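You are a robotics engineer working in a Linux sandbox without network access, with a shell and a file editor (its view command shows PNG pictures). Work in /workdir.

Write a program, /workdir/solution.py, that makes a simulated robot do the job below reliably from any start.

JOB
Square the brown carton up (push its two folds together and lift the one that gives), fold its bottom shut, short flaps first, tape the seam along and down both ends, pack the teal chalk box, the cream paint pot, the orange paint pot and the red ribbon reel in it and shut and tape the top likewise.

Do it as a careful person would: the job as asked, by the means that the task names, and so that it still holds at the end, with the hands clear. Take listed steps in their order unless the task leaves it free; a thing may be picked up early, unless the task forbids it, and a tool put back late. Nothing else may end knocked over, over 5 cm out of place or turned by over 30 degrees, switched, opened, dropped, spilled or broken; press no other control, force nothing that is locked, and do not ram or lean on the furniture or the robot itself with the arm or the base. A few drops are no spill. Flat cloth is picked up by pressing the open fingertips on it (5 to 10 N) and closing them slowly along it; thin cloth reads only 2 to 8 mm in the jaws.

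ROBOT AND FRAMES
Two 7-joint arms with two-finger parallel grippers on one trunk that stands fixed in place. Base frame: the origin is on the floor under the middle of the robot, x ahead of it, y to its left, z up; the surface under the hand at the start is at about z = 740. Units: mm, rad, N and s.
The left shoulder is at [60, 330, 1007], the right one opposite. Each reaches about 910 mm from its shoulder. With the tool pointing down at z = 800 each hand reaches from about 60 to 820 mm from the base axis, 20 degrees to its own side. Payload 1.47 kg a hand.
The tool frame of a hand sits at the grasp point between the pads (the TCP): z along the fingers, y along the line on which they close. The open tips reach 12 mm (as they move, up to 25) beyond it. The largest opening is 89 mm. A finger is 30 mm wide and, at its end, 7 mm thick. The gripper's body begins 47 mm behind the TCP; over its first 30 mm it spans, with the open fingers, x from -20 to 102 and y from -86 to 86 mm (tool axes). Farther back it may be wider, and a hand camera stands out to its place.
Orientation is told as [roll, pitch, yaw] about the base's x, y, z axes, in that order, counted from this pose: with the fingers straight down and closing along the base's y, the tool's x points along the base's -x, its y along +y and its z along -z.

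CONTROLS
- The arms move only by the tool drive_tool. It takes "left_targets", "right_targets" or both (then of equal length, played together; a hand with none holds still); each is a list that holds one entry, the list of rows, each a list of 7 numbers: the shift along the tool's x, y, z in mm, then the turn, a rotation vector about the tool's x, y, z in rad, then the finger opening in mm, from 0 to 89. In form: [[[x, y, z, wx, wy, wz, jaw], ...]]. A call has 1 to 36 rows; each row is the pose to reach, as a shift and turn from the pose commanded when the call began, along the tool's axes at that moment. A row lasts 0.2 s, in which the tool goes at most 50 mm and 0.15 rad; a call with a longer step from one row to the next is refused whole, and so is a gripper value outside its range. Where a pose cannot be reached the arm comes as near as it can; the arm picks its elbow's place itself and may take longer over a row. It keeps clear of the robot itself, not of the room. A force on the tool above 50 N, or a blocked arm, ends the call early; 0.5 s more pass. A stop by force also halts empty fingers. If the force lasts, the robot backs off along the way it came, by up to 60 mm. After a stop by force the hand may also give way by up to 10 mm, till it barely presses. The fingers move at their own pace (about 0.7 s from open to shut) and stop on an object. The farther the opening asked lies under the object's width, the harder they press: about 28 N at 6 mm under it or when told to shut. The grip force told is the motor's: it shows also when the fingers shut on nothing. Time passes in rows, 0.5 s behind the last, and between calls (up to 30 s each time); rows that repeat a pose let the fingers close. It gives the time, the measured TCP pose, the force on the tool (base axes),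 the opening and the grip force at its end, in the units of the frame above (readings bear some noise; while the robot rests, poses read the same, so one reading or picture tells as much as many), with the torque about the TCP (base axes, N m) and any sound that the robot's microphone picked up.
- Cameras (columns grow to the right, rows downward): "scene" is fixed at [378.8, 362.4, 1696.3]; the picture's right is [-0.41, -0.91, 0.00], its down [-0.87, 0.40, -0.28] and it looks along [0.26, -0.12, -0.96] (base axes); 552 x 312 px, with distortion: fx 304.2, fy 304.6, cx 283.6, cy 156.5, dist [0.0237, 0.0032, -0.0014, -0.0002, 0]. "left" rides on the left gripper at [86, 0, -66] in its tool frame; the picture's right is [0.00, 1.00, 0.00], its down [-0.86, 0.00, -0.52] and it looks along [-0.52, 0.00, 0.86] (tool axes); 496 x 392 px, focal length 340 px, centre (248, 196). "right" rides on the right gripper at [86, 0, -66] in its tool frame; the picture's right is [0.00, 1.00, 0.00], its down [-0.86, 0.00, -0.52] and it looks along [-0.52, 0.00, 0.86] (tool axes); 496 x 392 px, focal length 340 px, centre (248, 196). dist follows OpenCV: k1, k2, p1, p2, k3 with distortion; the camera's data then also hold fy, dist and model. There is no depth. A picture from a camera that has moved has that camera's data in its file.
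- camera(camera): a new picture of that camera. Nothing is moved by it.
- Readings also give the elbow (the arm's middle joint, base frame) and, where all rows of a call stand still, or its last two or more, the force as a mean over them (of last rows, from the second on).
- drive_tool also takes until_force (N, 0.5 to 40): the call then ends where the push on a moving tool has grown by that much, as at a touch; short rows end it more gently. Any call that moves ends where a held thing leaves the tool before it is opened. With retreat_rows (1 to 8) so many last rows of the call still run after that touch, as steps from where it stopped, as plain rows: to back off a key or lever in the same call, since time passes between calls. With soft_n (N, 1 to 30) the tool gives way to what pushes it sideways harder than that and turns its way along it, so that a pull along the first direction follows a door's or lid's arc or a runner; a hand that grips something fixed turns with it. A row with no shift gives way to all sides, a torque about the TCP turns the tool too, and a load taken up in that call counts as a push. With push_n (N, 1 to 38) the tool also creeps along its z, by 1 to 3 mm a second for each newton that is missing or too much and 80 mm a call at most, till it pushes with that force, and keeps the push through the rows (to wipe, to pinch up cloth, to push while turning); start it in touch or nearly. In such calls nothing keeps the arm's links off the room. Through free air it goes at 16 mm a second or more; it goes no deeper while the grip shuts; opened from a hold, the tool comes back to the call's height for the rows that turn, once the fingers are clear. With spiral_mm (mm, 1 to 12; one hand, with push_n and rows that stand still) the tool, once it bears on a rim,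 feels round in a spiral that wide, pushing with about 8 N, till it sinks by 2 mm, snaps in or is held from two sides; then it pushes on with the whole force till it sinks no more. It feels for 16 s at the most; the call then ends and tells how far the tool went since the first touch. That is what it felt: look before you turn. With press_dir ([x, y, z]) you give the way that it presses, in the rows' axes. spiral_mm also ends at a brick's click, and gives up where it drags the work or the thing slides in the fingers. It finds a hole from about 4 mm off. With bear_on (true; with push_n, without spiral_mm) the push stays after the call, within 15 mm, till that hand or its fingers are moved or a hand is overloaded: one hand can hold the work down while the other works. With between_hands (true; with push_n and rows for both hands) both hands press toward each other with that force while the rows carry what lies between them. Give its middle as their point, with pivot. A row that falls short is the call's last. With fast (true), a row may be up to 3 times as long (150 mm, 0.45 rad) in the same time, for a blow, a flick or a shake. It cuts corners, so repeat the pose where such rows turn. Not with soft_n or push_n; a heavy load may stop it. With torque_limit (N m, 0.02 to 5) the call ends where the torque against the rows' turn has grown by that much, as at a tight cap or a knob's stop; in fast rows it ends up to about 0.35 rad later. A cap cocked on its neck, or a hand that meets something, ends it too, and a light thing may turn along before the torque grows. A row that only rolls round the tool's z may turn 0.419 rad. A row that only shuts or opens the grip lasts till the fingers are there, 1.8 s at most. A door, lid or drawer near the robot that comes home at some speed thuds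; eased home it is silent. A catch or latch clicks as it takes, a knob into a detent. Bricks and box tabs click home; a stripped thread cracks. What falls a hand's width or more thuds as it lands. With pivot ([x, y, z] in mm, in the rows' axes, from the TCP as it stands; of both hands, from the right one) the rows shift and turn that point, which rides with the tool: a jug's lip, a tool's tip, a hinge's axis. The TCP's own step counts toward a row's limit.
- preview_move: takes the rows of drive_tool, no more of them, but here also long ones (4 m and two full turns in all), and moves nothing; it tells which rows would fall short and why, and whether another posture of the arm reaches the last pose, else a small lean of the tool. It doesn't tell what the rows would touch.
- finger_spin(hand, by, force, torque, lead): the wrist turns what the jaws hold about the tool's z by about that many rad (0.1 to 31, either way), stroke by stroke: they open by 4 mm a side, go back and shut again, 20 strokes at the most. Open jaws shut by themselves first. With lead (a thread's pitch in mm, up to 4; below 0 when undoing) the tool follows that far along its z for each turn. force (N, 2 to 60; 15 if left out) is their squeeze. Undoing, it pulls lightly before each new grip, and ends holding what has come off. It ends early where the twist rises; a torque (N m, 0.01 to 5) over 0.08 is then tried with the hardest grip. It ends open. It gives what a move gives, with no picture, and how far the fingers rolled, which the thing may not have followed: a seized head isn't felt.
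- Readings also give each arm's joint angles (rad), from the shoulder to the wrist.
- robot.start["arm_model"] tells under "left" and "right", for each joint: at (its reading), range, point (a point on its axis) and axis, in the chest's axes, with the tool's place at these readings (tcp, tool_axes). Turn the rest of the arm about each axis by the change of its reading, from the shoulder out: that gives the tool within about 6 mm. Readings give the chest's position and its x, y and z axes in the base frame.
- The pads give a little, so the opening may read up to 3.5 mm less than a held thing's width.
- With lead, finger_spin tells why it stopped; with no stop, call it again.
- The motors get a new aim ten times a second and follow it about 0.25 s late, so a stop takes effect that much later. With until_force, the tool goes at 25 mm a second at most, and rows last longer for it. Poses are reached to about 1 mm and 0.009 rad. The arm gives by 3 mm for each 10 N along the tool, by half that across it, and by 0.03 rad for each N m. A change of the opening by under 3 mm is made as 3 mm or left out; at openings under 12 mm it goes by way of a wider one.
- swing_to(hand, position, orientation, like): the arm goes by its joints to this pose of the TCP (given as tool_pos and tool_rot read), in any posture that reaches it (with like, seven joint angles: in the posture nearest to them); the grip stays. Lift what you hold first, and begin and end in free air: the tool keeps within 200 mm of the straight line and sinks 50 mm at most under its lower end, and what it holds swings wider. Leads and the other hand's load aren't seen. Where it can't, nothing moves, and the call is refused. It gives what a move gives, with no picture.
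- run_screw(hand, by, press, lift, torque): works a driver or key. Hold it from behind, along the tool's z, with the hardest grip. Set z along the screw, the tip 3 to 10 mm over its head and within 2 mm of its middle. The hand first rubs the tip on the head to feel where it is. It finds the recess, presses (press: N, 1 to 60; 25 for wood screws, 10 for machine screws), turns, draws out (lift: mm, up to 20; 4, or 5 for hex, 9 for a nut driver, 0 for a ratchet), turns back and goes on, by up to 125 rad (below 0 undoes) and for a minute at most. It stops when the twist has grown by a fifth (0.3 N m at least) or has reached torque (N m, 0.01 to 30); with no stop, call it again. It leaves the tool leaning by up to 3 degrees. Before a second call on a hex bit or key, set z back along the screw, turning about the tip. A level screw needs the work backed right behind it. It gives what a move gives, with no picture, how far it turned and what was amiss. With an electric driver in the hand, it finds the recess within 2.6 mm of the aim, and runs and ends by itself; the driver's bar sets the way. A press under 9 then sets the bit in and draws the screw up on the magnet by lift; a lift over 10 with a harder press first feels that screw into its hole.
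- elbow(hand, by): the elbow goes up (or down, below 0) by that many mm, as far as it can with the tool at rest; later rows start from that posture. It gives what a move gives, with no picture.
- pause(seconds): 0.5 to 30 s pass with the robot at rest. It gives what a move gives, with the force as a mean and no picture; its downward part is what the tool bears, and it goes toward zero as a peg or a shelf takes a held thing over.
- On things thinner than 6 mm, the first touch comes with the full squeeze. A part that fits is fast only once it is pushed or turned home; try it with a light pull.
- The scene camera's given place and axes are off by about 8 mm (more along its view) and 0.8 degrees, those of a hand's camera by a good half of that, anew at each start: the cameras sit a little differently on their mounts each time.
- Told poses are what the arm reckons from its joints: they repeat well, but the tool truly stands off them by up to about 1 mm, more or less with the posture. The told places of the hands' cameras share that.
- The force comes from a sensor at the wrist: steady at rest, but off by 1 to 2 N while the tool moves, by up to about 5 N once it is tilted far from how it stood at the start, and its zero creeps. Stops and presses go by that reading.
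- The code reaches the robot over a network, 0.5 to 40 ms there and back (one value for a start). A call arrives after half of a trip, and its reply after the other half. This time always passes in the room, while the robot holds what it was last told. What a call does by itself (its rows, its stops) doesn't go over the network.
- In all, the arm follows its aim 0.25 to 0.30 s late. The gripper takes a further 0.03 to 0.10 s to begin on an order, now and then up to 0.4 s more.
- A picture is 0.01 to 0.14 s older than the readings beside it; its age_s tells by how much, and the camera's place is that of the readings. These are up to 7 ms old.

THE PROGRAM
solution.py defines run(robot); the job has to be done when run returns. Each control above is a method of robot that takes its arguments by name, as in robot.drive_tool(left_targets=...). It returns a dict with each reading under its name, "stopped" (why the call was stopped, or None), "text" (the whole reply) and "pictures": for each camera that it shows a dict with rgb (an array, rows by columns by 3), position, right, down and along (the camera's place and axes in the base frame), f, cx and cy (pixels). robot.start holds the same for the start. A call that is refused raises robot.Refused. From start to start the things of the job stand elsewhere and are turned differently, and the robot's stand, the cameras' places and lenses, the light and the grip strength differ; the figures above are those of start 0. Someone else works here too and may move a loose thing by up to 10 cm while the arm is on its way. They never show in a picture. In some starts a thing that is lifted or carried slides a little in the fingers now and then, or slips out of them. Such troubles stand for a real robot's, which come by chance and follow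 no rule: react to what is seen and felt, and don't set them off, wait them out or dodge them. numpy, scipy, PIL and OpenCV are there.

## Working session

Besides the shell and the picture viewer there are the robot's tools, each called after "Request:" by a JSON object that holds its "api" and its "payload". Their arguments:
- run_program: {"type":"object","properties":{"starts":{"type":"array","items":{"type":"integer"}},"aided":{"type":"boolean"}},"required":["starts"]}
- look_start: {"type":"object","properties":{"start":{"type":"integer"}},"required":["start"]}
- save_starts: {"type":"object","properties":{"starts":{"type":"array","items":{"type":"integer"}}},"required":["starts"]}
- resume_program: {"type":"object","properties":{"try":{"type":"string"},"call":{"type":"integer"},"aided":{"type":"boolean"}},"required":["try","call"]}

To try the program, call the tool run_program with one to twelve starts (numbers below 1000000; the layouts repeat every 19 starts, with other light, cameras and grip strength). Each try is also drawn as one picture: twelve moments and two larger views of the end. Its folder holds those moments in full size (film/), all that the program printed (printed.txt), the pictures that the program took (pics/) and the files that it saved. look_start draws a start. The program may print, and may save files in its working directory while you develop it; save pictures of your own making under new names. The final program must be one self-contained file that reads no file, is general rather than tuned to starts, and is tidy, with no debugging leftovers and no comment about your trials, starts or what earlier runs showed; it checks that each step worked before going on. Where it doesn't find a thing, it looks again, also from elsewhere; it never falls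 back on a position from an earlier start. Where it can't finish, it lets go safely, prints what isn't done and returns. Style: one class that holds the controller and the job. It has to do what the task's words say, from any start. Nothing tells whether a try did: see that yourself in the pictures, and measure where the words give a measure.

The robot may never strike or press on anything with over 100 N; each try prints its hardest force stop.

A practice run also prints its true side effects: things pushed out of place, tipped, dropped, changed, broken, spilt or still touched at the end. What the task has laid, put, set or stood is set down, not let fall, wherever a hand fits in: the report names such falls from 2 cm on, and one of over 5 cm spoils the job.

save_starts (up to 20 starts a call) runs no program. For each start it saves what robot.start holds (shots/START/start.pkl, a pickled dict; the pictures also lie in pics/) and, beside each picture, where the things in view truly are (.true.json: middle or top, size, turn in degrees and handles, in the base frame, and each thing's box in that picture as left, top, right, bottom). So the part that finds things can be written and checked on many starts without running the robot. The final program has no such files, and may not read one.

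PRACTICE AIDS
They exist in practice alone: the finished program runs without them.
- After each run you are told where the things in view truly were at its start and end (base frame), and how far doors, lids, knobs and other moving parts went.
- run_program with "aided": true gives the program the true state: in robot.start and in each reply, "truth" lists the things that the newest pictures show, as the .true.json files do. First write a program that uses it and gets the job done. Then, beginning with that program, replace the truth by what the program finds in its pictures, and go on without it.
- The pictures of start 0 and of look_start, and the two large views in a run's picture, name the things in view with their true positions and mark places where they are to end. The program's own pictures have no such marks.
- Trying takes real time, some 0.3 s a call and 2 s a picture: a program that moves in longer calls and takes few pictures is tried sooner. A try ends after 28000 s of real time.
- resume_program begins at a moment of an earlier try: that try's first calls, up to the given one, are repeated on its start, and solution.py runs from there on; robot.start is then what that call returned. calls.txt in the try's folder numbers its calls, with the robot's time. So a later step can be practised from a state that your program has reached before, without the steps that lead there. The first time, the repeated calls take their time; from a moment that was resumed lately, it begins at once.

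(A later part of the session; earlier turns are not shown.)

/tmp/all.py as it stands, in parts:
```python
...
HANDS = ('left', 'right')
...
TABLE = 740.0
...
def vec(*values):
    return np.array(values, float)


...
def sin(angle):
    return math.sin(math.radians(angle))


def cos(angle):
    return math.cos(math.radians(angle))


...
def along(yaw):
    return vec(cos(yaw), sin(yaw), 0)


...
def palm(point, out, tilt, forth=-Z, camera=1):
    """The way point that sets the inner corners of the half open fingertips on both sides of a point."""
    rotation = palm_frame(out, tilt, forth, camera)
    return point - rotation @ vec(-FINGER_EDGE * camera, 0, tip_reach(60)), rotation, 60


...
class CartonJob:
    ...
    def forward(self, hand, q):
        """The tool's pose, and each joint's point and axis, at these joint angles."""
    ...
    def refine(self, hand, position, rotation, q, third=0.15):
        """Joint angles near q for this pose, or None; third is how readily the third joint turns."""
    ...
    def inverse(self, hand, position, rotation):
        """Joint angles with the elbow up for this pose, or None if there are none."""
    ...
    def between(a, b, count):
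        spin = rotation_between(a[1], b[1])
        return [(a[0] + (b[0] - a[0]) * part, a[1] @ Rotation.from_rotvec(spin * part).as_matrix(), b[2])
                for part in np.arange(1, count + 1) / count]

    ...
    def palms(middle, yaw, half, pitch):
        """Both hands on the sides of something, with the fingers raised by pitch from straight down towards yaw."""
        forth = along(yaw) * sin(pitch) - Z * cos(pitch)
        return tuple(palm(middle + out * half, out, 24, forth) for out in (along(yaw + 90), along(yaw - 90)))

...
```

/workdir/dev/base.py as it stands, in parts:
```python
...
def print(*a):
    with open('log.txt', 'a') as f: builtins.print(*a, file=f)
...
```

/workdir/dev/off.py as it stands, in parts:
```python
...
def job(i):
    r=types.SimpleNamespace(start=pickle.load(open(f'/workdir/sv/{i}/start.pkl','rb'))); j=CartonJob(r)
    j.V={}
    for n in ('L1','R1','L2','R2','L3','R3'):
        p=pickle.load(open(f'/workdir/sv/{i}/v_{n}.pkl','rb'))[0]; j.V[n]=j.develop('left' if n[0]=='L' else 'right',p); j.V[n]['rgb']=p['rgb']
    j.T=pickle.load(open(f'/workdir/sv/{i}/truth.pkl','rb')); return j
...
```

```bash
cd /workdir/dev && cat > t13.py <<'P'
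from off import *
np.set_printoptions(precision=1)
j=job(1); j.side=475
up=vec(0,0,1,0)
def jac(h,q):
    at,fa,pts,dirs=j.forward(h,q); return np.vstack([np.cross(dirs,at-pts).T/300,dirs.T])
def post(h,p,R,q):
    out=[q]
    for s in (-1,1):
        d=vec(-1,0,1,0,0,0,0)*s; c=q; L=[]
        for k in range(12):
            n=np.linalg.svd(jac(h,c))[2][-1]; d=n*np.sign(n@d); c=j.refine(h,p,R,c+d*.3,1)
            if c is None: break
            L.append(c)
        out=L[::-1]+out if s<0 else out+L
    return out
def sim(h,q,rows):
    C=[q]
    for r in rows:
        q=j.refine(h,*r[:2],C[-1],1)
        if q is None: return None
        C.append(q)
    return np.array(C)
P0=float(sys.argv[1])
for start,end,half,ht in ((vec(420,-55,TABLE+78,0),vec(455,45,864,0),113.5,155),(vec(445,45,864,-25),vec(445,45,853,-5),78.5,180),(vec(445,45,853,-5),vec(445,45,791,-5),78.5,175)):
  hold=lambda at,p,g: j.palms(at[:3],at[3],half+g,p)
  for i,h in enumerate(HANDS):
    high=[vec(*at[:2],TABLE+ht,at[3]) for at in (start,end)]
    ways=[hold(start+up*150,20,35),hold(start+up*50,P0,27),hold(start,P0,27),hold(start,P0,-2)]+[hold(high[0]+(high[1]-high[0])*k/18,P0-5*k,-2) for k in range(0,19,3)]+[hold(end,P0-90,-2),hold(end+up*120,0,35)]
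    rows=[r for a,b in zip(ways,ways[1:]) for r in j.between(a[i],b[i],6)]
    q=j.inverse(h,*ways[0][i][:2]); print(h)
    for q in post(h,*ways[0][i][:2],q)[::2]:
        C=sim(h,q,rows)
        if C is not None: print('  ',q[:3],j.forward(h,q)[2][3].round(),'q3 %.1f q4 %.2f q5 %.1f q6 %.2f step %.2f wall %.0f'%(abs(C[:,2]).max(),C[:,3].max(),abs(C[:,4]).max(),C[:,5].min(),abs(np.diff(C,axis=0)).max(),min(map(j.wall_room,C)) if i==0 else 0),C[-1])
P
python3 t13.py 55
```

```text
left
   [ 2.  -1.6 -1. ] [ 218.  582. 1014.] q3 2.0 q4 2.96 q5 2.9 q6 1.10 step 0.28 wall -185 [ 2.1 -1.8 -0.9  2.2 -1.2  1.9  2.7]
   [ 1.1 -0.6 -0.6] [  26.  459. 1273.] q3 1.8 q4 3.03 q5 1.2 q6 -1.34 step 0.61 wall -145 [ 1.5 -0.9 -1.2  2.3 -0.4  1.1  2.2]
   [ 0.8 -0.5 -0.3] [   0.  416. 1286.] q3 2.2 q4 3.02 q5 0.8 q6 -1.29 step 0.46 wall -37 [ 2.   0.5 -2.2  2.2  0.8  1.4  1.1]
   [ 0.5 -0.5 -0. ] [ -22.  374. 1290.] q3 0.9 q4 3.02 q5 1.0 q6 -1.27 step 0.37 wall 1 [ 0.3 -0.3 -0.2  2.3  0.4  1.1  1.5]
   [-0.6 -0.8  0.9] [ -79.  192. 1232.] q3 1.8 q4 2.83 q5 2.9 q6 0.39 step 0.31 wall -36 [-1.  -0.4  0.9  2.2  0.8  1.4  1.2]
   [-0.9 -1.1  1. ] [ -72.  111. 1159.] q3 1.9 q4 2.89 q5 2.8 q6 0.73 step 0.26 wall 107 [-1.3 -0.7  1.1  2.2  1.   1.6  1. ]
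   [-1.1 -1.5  1. ] [ -33.   53. 1065.] q3 2.0 q4 2.93 q5 2.8 q6 0.86 step 0.21 wall 123 [-1.6 -1.1  1.1  2.2  1.3  2.   0.9]
   [-1.3 -1.8  0.9] [ 33.  36. 971.] q3 2.1 q4 2.95 q5 2.8 q6 0.91 step 0.23 wall 127 [-1.7 -1.3  1.   2.1  1.4  2.2  0.8]
right
   [ 1.6 -1.8 -1. ] [ 124. -619.  971.] q3 2.3 q4 3.08 q5 2.8 q6 0.74 step 0.27 wall 0 [ 2.2 -1.7 -1.   2.1 -1.2  1.7  2.9]
   [ 1.4 -1.4 -1. ] [  61. -621. 1071.] q3 2.1 q4 3.04 q5 2.8 q6 0.62 step 0.32 wall 0 [ 2.1 -1.5 -1.1  2.2 -1.1  1.5  2.8]
   [ 1.2 -1.1 -1. ] [  11. -582. 1159.] q3 2.0 q4 3.00 q5 2.8 q6 0.17 step 0.55 wall 0 [ 2.  -1.2 -1.2  2.2 -0.9  1.3  2.7]
   [-0.2 -0.7  0.3] [ -70. -280. 1270.] q3 0.6 q4 2.97 q5 2.9 q6 0.06 step 0.48 wall 0 [ 0.1 -0.2  0.2  2.2  0.5  1.   1.6]
   [-0.6 -0.8  0.6] [ -62. -204. 1247.] q3 1.3 q4 3.02 q5 2.8 q6 0.35 step 0.33 wall 0 [-0.5 -0.3  0.8  2.2  0.7  1.1  1.5]
   [-1.  -1.   0.8] [ -35. -121. 1197.] q3 2.1 q4 3.08 q5 2.8 q6 0.79 step 0.31 wall 0 [-1.  -0.5  1.1  2.2  0.9  1.3  1.3]
   [-1.3 -1.3  0.9] [  18.  -57. 1117.] q3 1.9 q4 3.12 q5 2.9 q6 1.02 step 0.31 wall 0 [-1.3 -1.   1.1  2.1  1.2  1.7  1.1]
left
   [ 1.9 -1.4 -1.1] [ 194.  582. 1093.] q3 1.8 q4 2.65 q5 2.1 q6 0.59 step 0.18 wall -197 [ 1.9 -1.3 -1.2  2.2 -0.9  1.4  2.5]
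   [ 1.7 -1.  -1.2] [ 147.  558. 1178.] q3 2.2 q4 2.73 q5 1.4 q6 -0.60 step 0.51 wall -184 [ 1.7 -0.9 -1.2  2.2 -0.5  1.1  2.2]
   [ 1.6 -0.7 -1.2] [ 107.  506. 1242.] q3 2.0 q4 2.80 q5 0.6 q6 -0.47 step 0.25 wall -151 [ 1.4 -0.5 -1.1  2.3 -0.   1.   1.8]
   [ 1.3 -0.5 -1. ] [  80.  442. 1282.] q3 1.7 q4 2.83 q5 0.9 q6 -0.44 step 0.41 wall -161 [ 1.4 -0.5 -1.1  2.3 -0.   1.   1.8]
   [ 1.  -0.3 -0.8] [  64.  389. 1299.] q3 1.5 q4 2.77 q5 1.0 q6 -0.50 step 0.25 wall -169 [ 0.9 -0.3 -0.7  2.3  0.3  1.   1.6]
   [ 0.6 -0.2 -0.4] [  58.  355. 1304.] q3 0.8 q4 2.62 q5 2.1 q6 0.29 step 0.36 wall -8 [ 0.7 -0.2 -0.5  2.3  0.4  1.1  1.5]
   [ 0.1 -0.2  0. ] [  54.  330. 1305.] q3 0.2 q4 2.63 q5 2.1 q6 0.44 step 0.31 wall 32 [ 0.2 -0.2 -0.   2.2  0.5  1.1  1.4]
   [-0.3 -0.2  0.4] [  52.  306. 1304.] q3 0.5 q4 2.64 q5 2.1 q6 0.54 step 0.28 wall 32 [-0.3 -0.2  0.4  2.2  0.6  1.2  1.4]
   [-0.7 -0.3  0.8] [  51.  272. 1299.] q3 1.0 q4 2.65 q5 2.1 q6 0.67 step 0.26 wall -12 [-0.8 -0.3  0.9  2.2  0.7  1.3  1.2]
   [-1.1 -0.5  1.1] [  54.  212. 1280.] q3 2.1 q4 2.67 q5 2.1 q6 0.78 step 0.35 wall 78 [-1.  -0.4  1.   2.2  0.8  1.3  1.2]
   [-1.4 -0.8  1.1] [  75.  134. 1231.] q3 1.9 q4 2.70 q5 2.2 q6 1.21 step 0.16 wall 132 [-1.3 -0.7  1.2  2.2  1.   1.6  1. ]
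   [-1.6 -1.1  1.1] [ 119.   78. 1154.] q3 1.7 q4 2.75 q5 2.3 q6 1.58 step 0.16 wall 138 [-1.5 -1.1  1.1  2.1  1.3  1.9  0.9]
   [-1.8 -1.5  0.9] [ 175.   63. 1070.] q3 1.6 q4 2.79 q5 2.6 q6 1.81 step 0.16 wall 130 [-1.7 -1.4  1.   2.1  1.5  2.3  0.8]
right
   [ 0.7 -0.6 -0. ] [ -31. -408. 1280.] q3 1.7 q4 2.91 q5 0.6 q6 -0.22 step 0.31 wall 0 [ 0.3 -0.2  0.1  2.3  0.5  0.9  1.8]
   [ 0.4 -0.6  0.3] [ -65. -364. 1275.] q3 1.7 q4 2.91 q5 0.6 q6 -0.22 step 0.25 wall 0 [ 0.3 -0.2  0.1  2.3  0.5  0.9  1.8]
   [ 0.1 -0.7  0.6] [ -97. -314. 1259.] q3 1.8 q4 2.90 q5 0.6 q6 -0.23 step 0.20 wall 0 [ 0.1 -0.3  0.3  2.3  0.6  0.9  1.8]
   [-0.2 -0.9  0.8] [-126. -251. 1225.] q3 1.9 q4 2.82 q5 1.0 q6 -0.28 step 0.19 wall 0 [-0.5 -0.4  0.8  2.3  0.8  1.1  1.6]
   [-0.5 -1.1  0.9] [-141. -175. 1163.] q3 2.0 q4 2.74 q5 1.8 q6 0.38 step 0.22 wall 0 [-0.9 -0.6  1.1  2.3  1.   1.3  1.4]
   [-0.8 -1.4  0.9] [-121. -104. 1077.] q3 1.9 q4 2.75 q5 1.8 q6 0.82 step 0.17 wall 0 [-1.2 -1.1  1.1  2.2  1.3  1.7  1.3]
   [-1.  -1.8  0.8] [-62. -59. 988.] q3 1.9 q4 2.75 q5 1.8 q6 0.82 step 0.21 wall 0 [-1.2 -1.1  1.1  2.2  1.3  1.7  1.3]
left
   [ 1.9 -1.6 -1. ] [ 187.  599. 1017.] q3 1.9 q4 2.91 q5 2.6 q6 0.88 step 0.24 wall -199 [ 2.  -1.8 -1.1  2.3 -1.3  1.7  2.6]
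   [ 1.6 -1.3 -1.1] [ 126.  601. 1111.] q3 1.8 q4 2.85 q5 2.6 q6 0.65 step 0.30 wall -201 [ 1.8 -1.4 -1.3  2.3 -1.   1.3  2.5]
   [ 1.4 -1.  -1. ] [  73.  563. 1192.] q3 1.7 q4 2.84 q5 2.6 q6 -0.05 step 0.51 wall -201 [ 1.8 -1.3 -1.3  2.3 -0.9  1.2  2.4]
   [ 1.2 -0.8 -0.9] [  34.  508. 1244.] q3 2.1 q4 3.00 q5 0.7 q6 -1.20 step 0.36 wall -123 [ 1.5 -0.5 -1.3  2.4 -0.1  0.8  1.8]
   [ 0.9 -0.6 -0.6] [   8.  452. 1274.] q3 2.1 q4 3.03 q5 0.9 q6 -1.05 step 0.46 wall -79 [ 1.3 -0.3 -1.   2.4  0.3  0.9  1.5]
   [ 0.6 -0.5 -0.3] [ -10.  398. 1288.] q3 1.9 q4 3.03 q5 0.8 q6 -1.07 step 0.40 wall -101 [ 0.6 -0.1 -0.4  2.4  0.5  0.9  1.4]
   [-0.2 -0.5  0.3] [ -30.  295. 1289.] q3 0.5 q4 2.79 q5 2.8 q6 0.13 step 0.52 wall 37 [ 0.  -0.1  0.1  2.3  0.5  1.   1.3]
   [-0.6 -0.6  0.7] [ -32.  230. 1272.] q3 1.2 q4 2.83 q5 2.7 q6 0.34 step 0.33 wall 6 [-0.6 -0.2  0.7  2.3  0.6  1.   1.3]
   [-0.9 -0.8  0.9] [ -19.  152. 1232.] q3 2.2 q4 2.89 q5 2.6 q6 0.75 step 0.30 wall 127 [-1.1 -0.3  1.2  2.3  0.8  1.1  1.1]
   [-1.2 -1.1  0.9] [  19.   79. 1162.] q3 1.9 q4 2.95 q5 2.6 q6 1.08 step 0.25 wall 148 [-1.4 -0.9  1.3  2.3  1.2  1.6  0.9]
   [-1.5 -1.5  0.9] [  81.   41. 1074.] q3 1.8 q4 2.98 q5 2.8 q6 1.23 step 0.24 wall 155 [-1.6 -1.4  1.2  2.2  1.5  2.   0.8]
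   [-1.8 -1.8  0.8] [154.  48. 991.] q3 1.8 q4 3.00 q5 2.8 q6 1.29 step 0.23 wall 149 [-1.7 -1.6  1.1  2.2  1.6  2.2  0.8]
right
   [ 1.2 -0.6 -0.6] [  44. -454. 1277.] q3 1.9 q4 2.95 q5 1.1 q6 -0.96 step 0.88 wall 0 [ 1.5 -0.3 -1.   2.4  0.1  0.6  2. ]
   [ 0.9 -0.5 -0.3] [  13. -413. 1289.] q3 2.1 q4 2.95 q5 0.9 q6 -0.96 step 0.58 wall 0 [ 1.  -0.2 -0.6  2.4  0.4  0.7  1.8]
   [ 0.5 -0.5 -0. ] [ -11. -373. 1293.] q3 1.1 q4 2.93 q5 0.8 q6 -1.21 step 0.36 wall 0 [ 0.7 -0.2 -0.2  2.4  0.5  0.7  1.7]
   [ 0.2 -0.5  0.3] [ -34. -330. 1290.] q3 0.8 q4 2.91 q5 1.2 q6 -1.07 step 0.45 wall 0 [-0.4 -0.2  0.8  2.4  0.7  0.8  1.6]
   [-0.5 -0.8  0.9] [ -74. -205. 1241.] q3 1.7 q4 2.70 q5 2.7 q6 0.05 step 0.37 wall 0 [-0.8 -0.4  1.2  2.4  0.9  1.   1.4]
   [-0.8 -1.1  1. ] [ -74. -125. 1176.] q3 2.0 q4 2.77 q5 2.6 q6 0.63 step 0.23 wall 0 [-1.1 -0.7  1.3  2.3  1.2  1.3  1.3]
   [-1.1 -1.4  1. ] [ -40.  -61. 1087.] q3 1.9 q4 2.83 q5 2.5 q6 0.87 step 0.19 wall 0 [-1.3 -1.3  1.2  2.3  1.5  1.8  1.2]
   [-1.3 -1.7  0.9] [ 24. -35. 998.] q3 1.9 q4 2.84 q5 2.5 q6 0.91 step 0.21 wall 0 [-1.3 -1.3  1.2  2.3  1.5  1.8  1.2]
```

```bash
cd /workdir/dev && cat > t13.py <<'P'
from off import *
np.set_printoptions(precision=1)
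j=job(1); j.side=475
up=vec(0,0,1,0)
def sim(h,q,rows):
    C=[q]
    for r in rows:
        q=j.refine(h,*r[:2],C[-1],1)
        if q is None: return None
        C.append(q)
    return np.array(C)
P0=float(sys.argv[1])
def pl(i,at,p,g,t):
    out=along(at[3]+90-180*i); return palm(at[:3]+out*g,out,t,along(at[3])*sin(p)-Z*cos(p))
cases=[(vec(x,y,TABLE+78,w),vec(455,45,864,0),113.5,155) for x,y,w in((420,-55,0),(420,20,0),(420,80,0),(420,0,12),(420,0,-12),(500,-80,0),(500,50,0),(580,0,0))]
for x,y in ((440,45),(440,110),(530,45)): cases+=[(vec(x,y,864,-25),vec(x,y,853,-5),78.5,180),(vec(x,y,853,-5),vec(x,y,791,-5),78.5,175)]
for start,end,half,ht in cases:
  for i,h in enumerate(HANDS):
    out=[]
    for T in (24,32,40,48):
        hold=lambda at,p,g: pl(i,at,p,half+g,24+(T-24)*np.clip((p-P0+70)/70,0,1))
        high=[vec(*at[:2],TABLE+ht,at[3]) for at in (start,end)]
        ways=[hold(start+up*150,20,35),hold(start+up*50,P0,27),hold(start,P0,27),hold(start,P0,-2)]+[hold(high[0]+(high[1]-high[0])*k/18,P0-5*k,-2) for k in range(0,19,3)]+[hold(end,P0-90,-2),hold(end+up*120,0,35)]
        rows=[r for a,b in zip(ways,ways[1:]) for r in j.between(a,b,6)]
        q=j.inverse(h,*ways[0][:2]); C=sim(h,q,rows) if q is not None else None
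        out.append(' '*12+'--'+' '*13 if C is None else '%.1f %.2f %.1f %5.2f %4.0f%s |'%(abs(C[:,2]).max(),C[:,3].max(),abs(C[:,4]).max(),C[:,5].min(),min(map(j.wall_room,C)) if i==0 else 0,' ' if C[-1,5]>0 else '!'))
    print(start[[0,1,3]].astype(int),int(half),h[0],*out)
P
python3 t13.py 45
```

```text
[420 -55   0] 113 l 1.2 3.00 1.3 -0.98    1  | 1.9 2.97 1.4 -1.10  -79  | 0.5 2.76 2.6  0.21   -1  | 0.3 2.78 2.4  0.42    8  |
[420 -55   0] 113 r             --              0.4 2.91 2.4  0.09    0  | 0.3 2.89 2.1  0.43    0  | 0.2 2.86 1.9  0.63    0  |
[420  20   0] 113 l             --              0.5 2.88 2.6 -0.00  -40  | 0.3 2.87 2.3  0.35    0  | 0.2 2.85 2.1  0.58   19  |
[420  20   0] 113 r 2.0 3.05 1.2 -1.03    0  | 0.6 2.84 2.8 -0.04    0  | 0.3 2.81 2.5  0.24    0  | 0.2 2.82 2.3  0.46    0  |
[420  80   0] 113 l             --              0.3 2.92 2.3  0.23  -21  | 0.3 2.90 2.0  0.54   15  | 0.2 2.86 1.8  0.73   31  |
[420  80   0] 113 r 0.7 2.95 1.0 -0.91    0  | 1.9 2.92 1.2 -1.11    0  | 0.4 2.72 2.7  0.16    0  | 0.3 2.74 2.5  0.36    0  |
[420   0  12] 113 l             --                          --                          --              0.5 2.98 2.6  0.06  -72  |
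[420   0  12] 113 r 0.3 2.72 2.5  0.11    0  | 0.2 2.72 2.2  0.37    0  | 0.1 2.70 2.0  0.56    0  | 0.1 2.66 1.8  0.70    0  |
[420   0 -12] 113 l 0.3 2.72 2.5  0.12   12  | 0.2 2.72 2.2  0.39   26  | 0.1 2.70 2.0  0.59   33  | 0.1 2.66 1.8  0.74   38  |
[420   0 -12] 113 r             --                          --                          --              0.4 2.98 2.6  0.06    0  |
[500 -80   0] 113 l             --              0.3 2.49 2.8  0.13   21  | 0.2 2.49 2.5  0.31   24  | 0.2 2.50 2.3  0.48   27  |
[500 -80   0] 113 r 0.2 2.65 2.4  0.16    0  | 0.1 2.65 2.2  0.39    0  | 0.2 2.63 2.0  0.57    0  | 0.2 2.59 1.8  0.70    0  |
[500  50   0] 113 l 0.2 2.64 2.6  0.11   22  | 0.1 2.63 2.3  0.34   33  | 0.1 2.63 2.1  0.54   38  | 0.1 2.59 1.9  0.69   37  |
[500  50   0] 113 r 0.2 2.57 3.0 -0.03    0  | 0.2 2.52 2.7  0.16    0  | 0.1 2.53 2.4  0.34    0  | 0.1 2.54 2.2  0.50    0  |
[580   0   0] 113 l 0.2 2.38 2.6  0.09   42  | 0.1 2.35 2.3  0.30   38  | 0.1 2.33 2.1  0.48   38  | 0.1 2.31 2.0  0.63   38  |
[580   0   0] 113 r 0.3 2.37 2.6  0.08    0  | 0.2 2.34 2.3  0.28    0  | 0.1 2.33 2.1  0.45    0  | 0.1 2.30 2.0  0.60    0  |
[440  45 -25] 78 l 0.1 2.60 1.8  0.48   35  | 0.1 2.56 1.6  0.68   39  | 0.1 2.50 1.5  0.83   41  | 0.1 2.42 1.4  0.95   38  |
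[440  45 -25] 78 r 1.6 2.91 0.7 -0.19    0  | 1.6 2.99 0.9 -0.50    0  | 2.1 3.04 0.4 -0.85    0  | 1.9 3.06 0.8 -1.28    0  |
[440  45  -5] 78 l             --              0.2 2.75 2.3  0.22    1  | 0.2 2.75 2.1  0.49   18  | 0.2 2.72 1.9  0.68   29  |
[440  45  -5] 78 r 0.7 2.92 0.7 -0.77    0  | 2.1 2.95 1.0 -0.91    0  | 0.4 2.72 2.8  0.01    0  | 0.3 2.72 2.6  0.22    0  |
[440 110 -25] 78 l 0.1 2.65 1.6  0.63   35  | 0.1 2.58 1.5  0.82   34  | 0.1 2.49 1.4  0.96   22  | 0.1 2.40 1.3  1.06   10  |
[440 110 -25] 78 r             --              1.8 2.81 0.6 -0.34    0  | 1.9 2.87 1.0 -0.65    0  |             --             
[440 110  -5] 78 l 0.4 2.84 2.3  0.05  -33  | 0.2 2.81 2.0  0.43   11  | 0.2 2.78 1.8  0.67   29  | 0.1 2.72 1.7  0.85   28  |
[440 110  -5] 78 r 1.9 2.78 0.7 -0.59    0  | 0.6 2.81 1.0 -0.81    0  | 1.9 2.78 1.2 -1.05    0  | 0.3 2.59 2.8  0.12    0  |
[530  45 -25] 78 l 0.1 2.31 1.6  0.53   50  | 0.1 2.26 1.5  0.72   47  | 0.1 2.18 1.4  0.86   38  | 0.1 2.09 1.3  0.98   27  |
[530  45 -25] 78 r 1.7 2.71 0.6 -0.34    0  | 1.8 2.75 0.6 -0.62    0  |             --              2.2 2.82 0.7 -1.12    0  |
[530  45  -5] 78 l 0.2 2.48 2.3  0.17   43  | 0.1 2.47 2.1  0.38   43  | 0.0 2.46 1.9  0.57   43  | 0.0 2.42 1.8  0.73   43  |
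[530  45  -5] 78 r 1.0 2.67 1.0 -0.65    0  | 0.2 2.46 2.8  0.02    0  | 0.2 2.43 2.6  0.21    0  | 0.1 2.46 2.4  0.37    0  |
```

```bash
cd /workdir/dev && sed -i 's/for T in (24,32,40,48)/for T in (52,58,66,75)/; s/24+(T-24)\*np.clip((p-P0+70)\/70,0,1)/T/; s/along(at\[3\])\*sin(p)-Z\*cos(p))/along(at[3])*sin(p)-Z*cos(p),-1)/' t13.py && python3 t13.py 45
```

```text
[420 -55   0] 113 l             --                          --                          --                          --             
[420 -55   0] 113 r             --                          --                          --                          --             
[420  20   0] 113 l             --                          --                          --                          --             
[420  20   0] 113 r             --                          --                          --                          --             
[420  80   0] 113 l             --                          --                          --                          --             
[420  80   0] 113 r             --                          --                          --                          --             
[420   0  12] 113 l             --                          --                          --                          --             
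[420   0  12] 113 r             --                          --                          --                          --             
[420   0 -12] 113 l             --                          --                          --                          --             
[420   0 -12] 113 r             --                          --                          --                          --             
[500 -80   0] 113 l             --                          --                          --                          --             
[500 -80   0] 113 r             --                          --                          --                          --             
[500  50   0] 113 l             --                          --                          --                          --             
[500  50   0] 113 r             --                          --                          --                          --             
[580   0   0] 113 l             --                          --                          --                          --             
[580   0   0] 113 r             --                          --                          --                          --             
[440  45 -25] 78 l             --                          --                          --                          --             
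[440  45 -25] 78 r 1.8 3.06 1.0 -1.35    0  | 1.6 2.92 3.0 -0.01    0  |             --                          --             
[440  45  -5] 78 l             --                          --                          --                          --             
[440  45  -5] 78 r             --                          --                          --                          --             
[440 110 -25] 78 l             --                          --                          --                          --             
[440 110 -25] 78 r 0.6 2.91 1.8 -1.57    0! | 1.3 2.93 1.6 -1.62    0! | 2.2 2.93 0.5 -1.47    0  |             --             
[440 110  -5] 78 l             --                          --                          --                          --             
[440 110  -5] 78 r             --                          --                          --                          --             
[530  45 -25] 78 l             --                          --                          --                          --             
[530  45 -25] 78 r             --                          --                          --                          --             
[530  45  -5] 78 l             --                          --                          --                          --             
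[530  45  -5] 78 r             --                          --                          --                          --             
```

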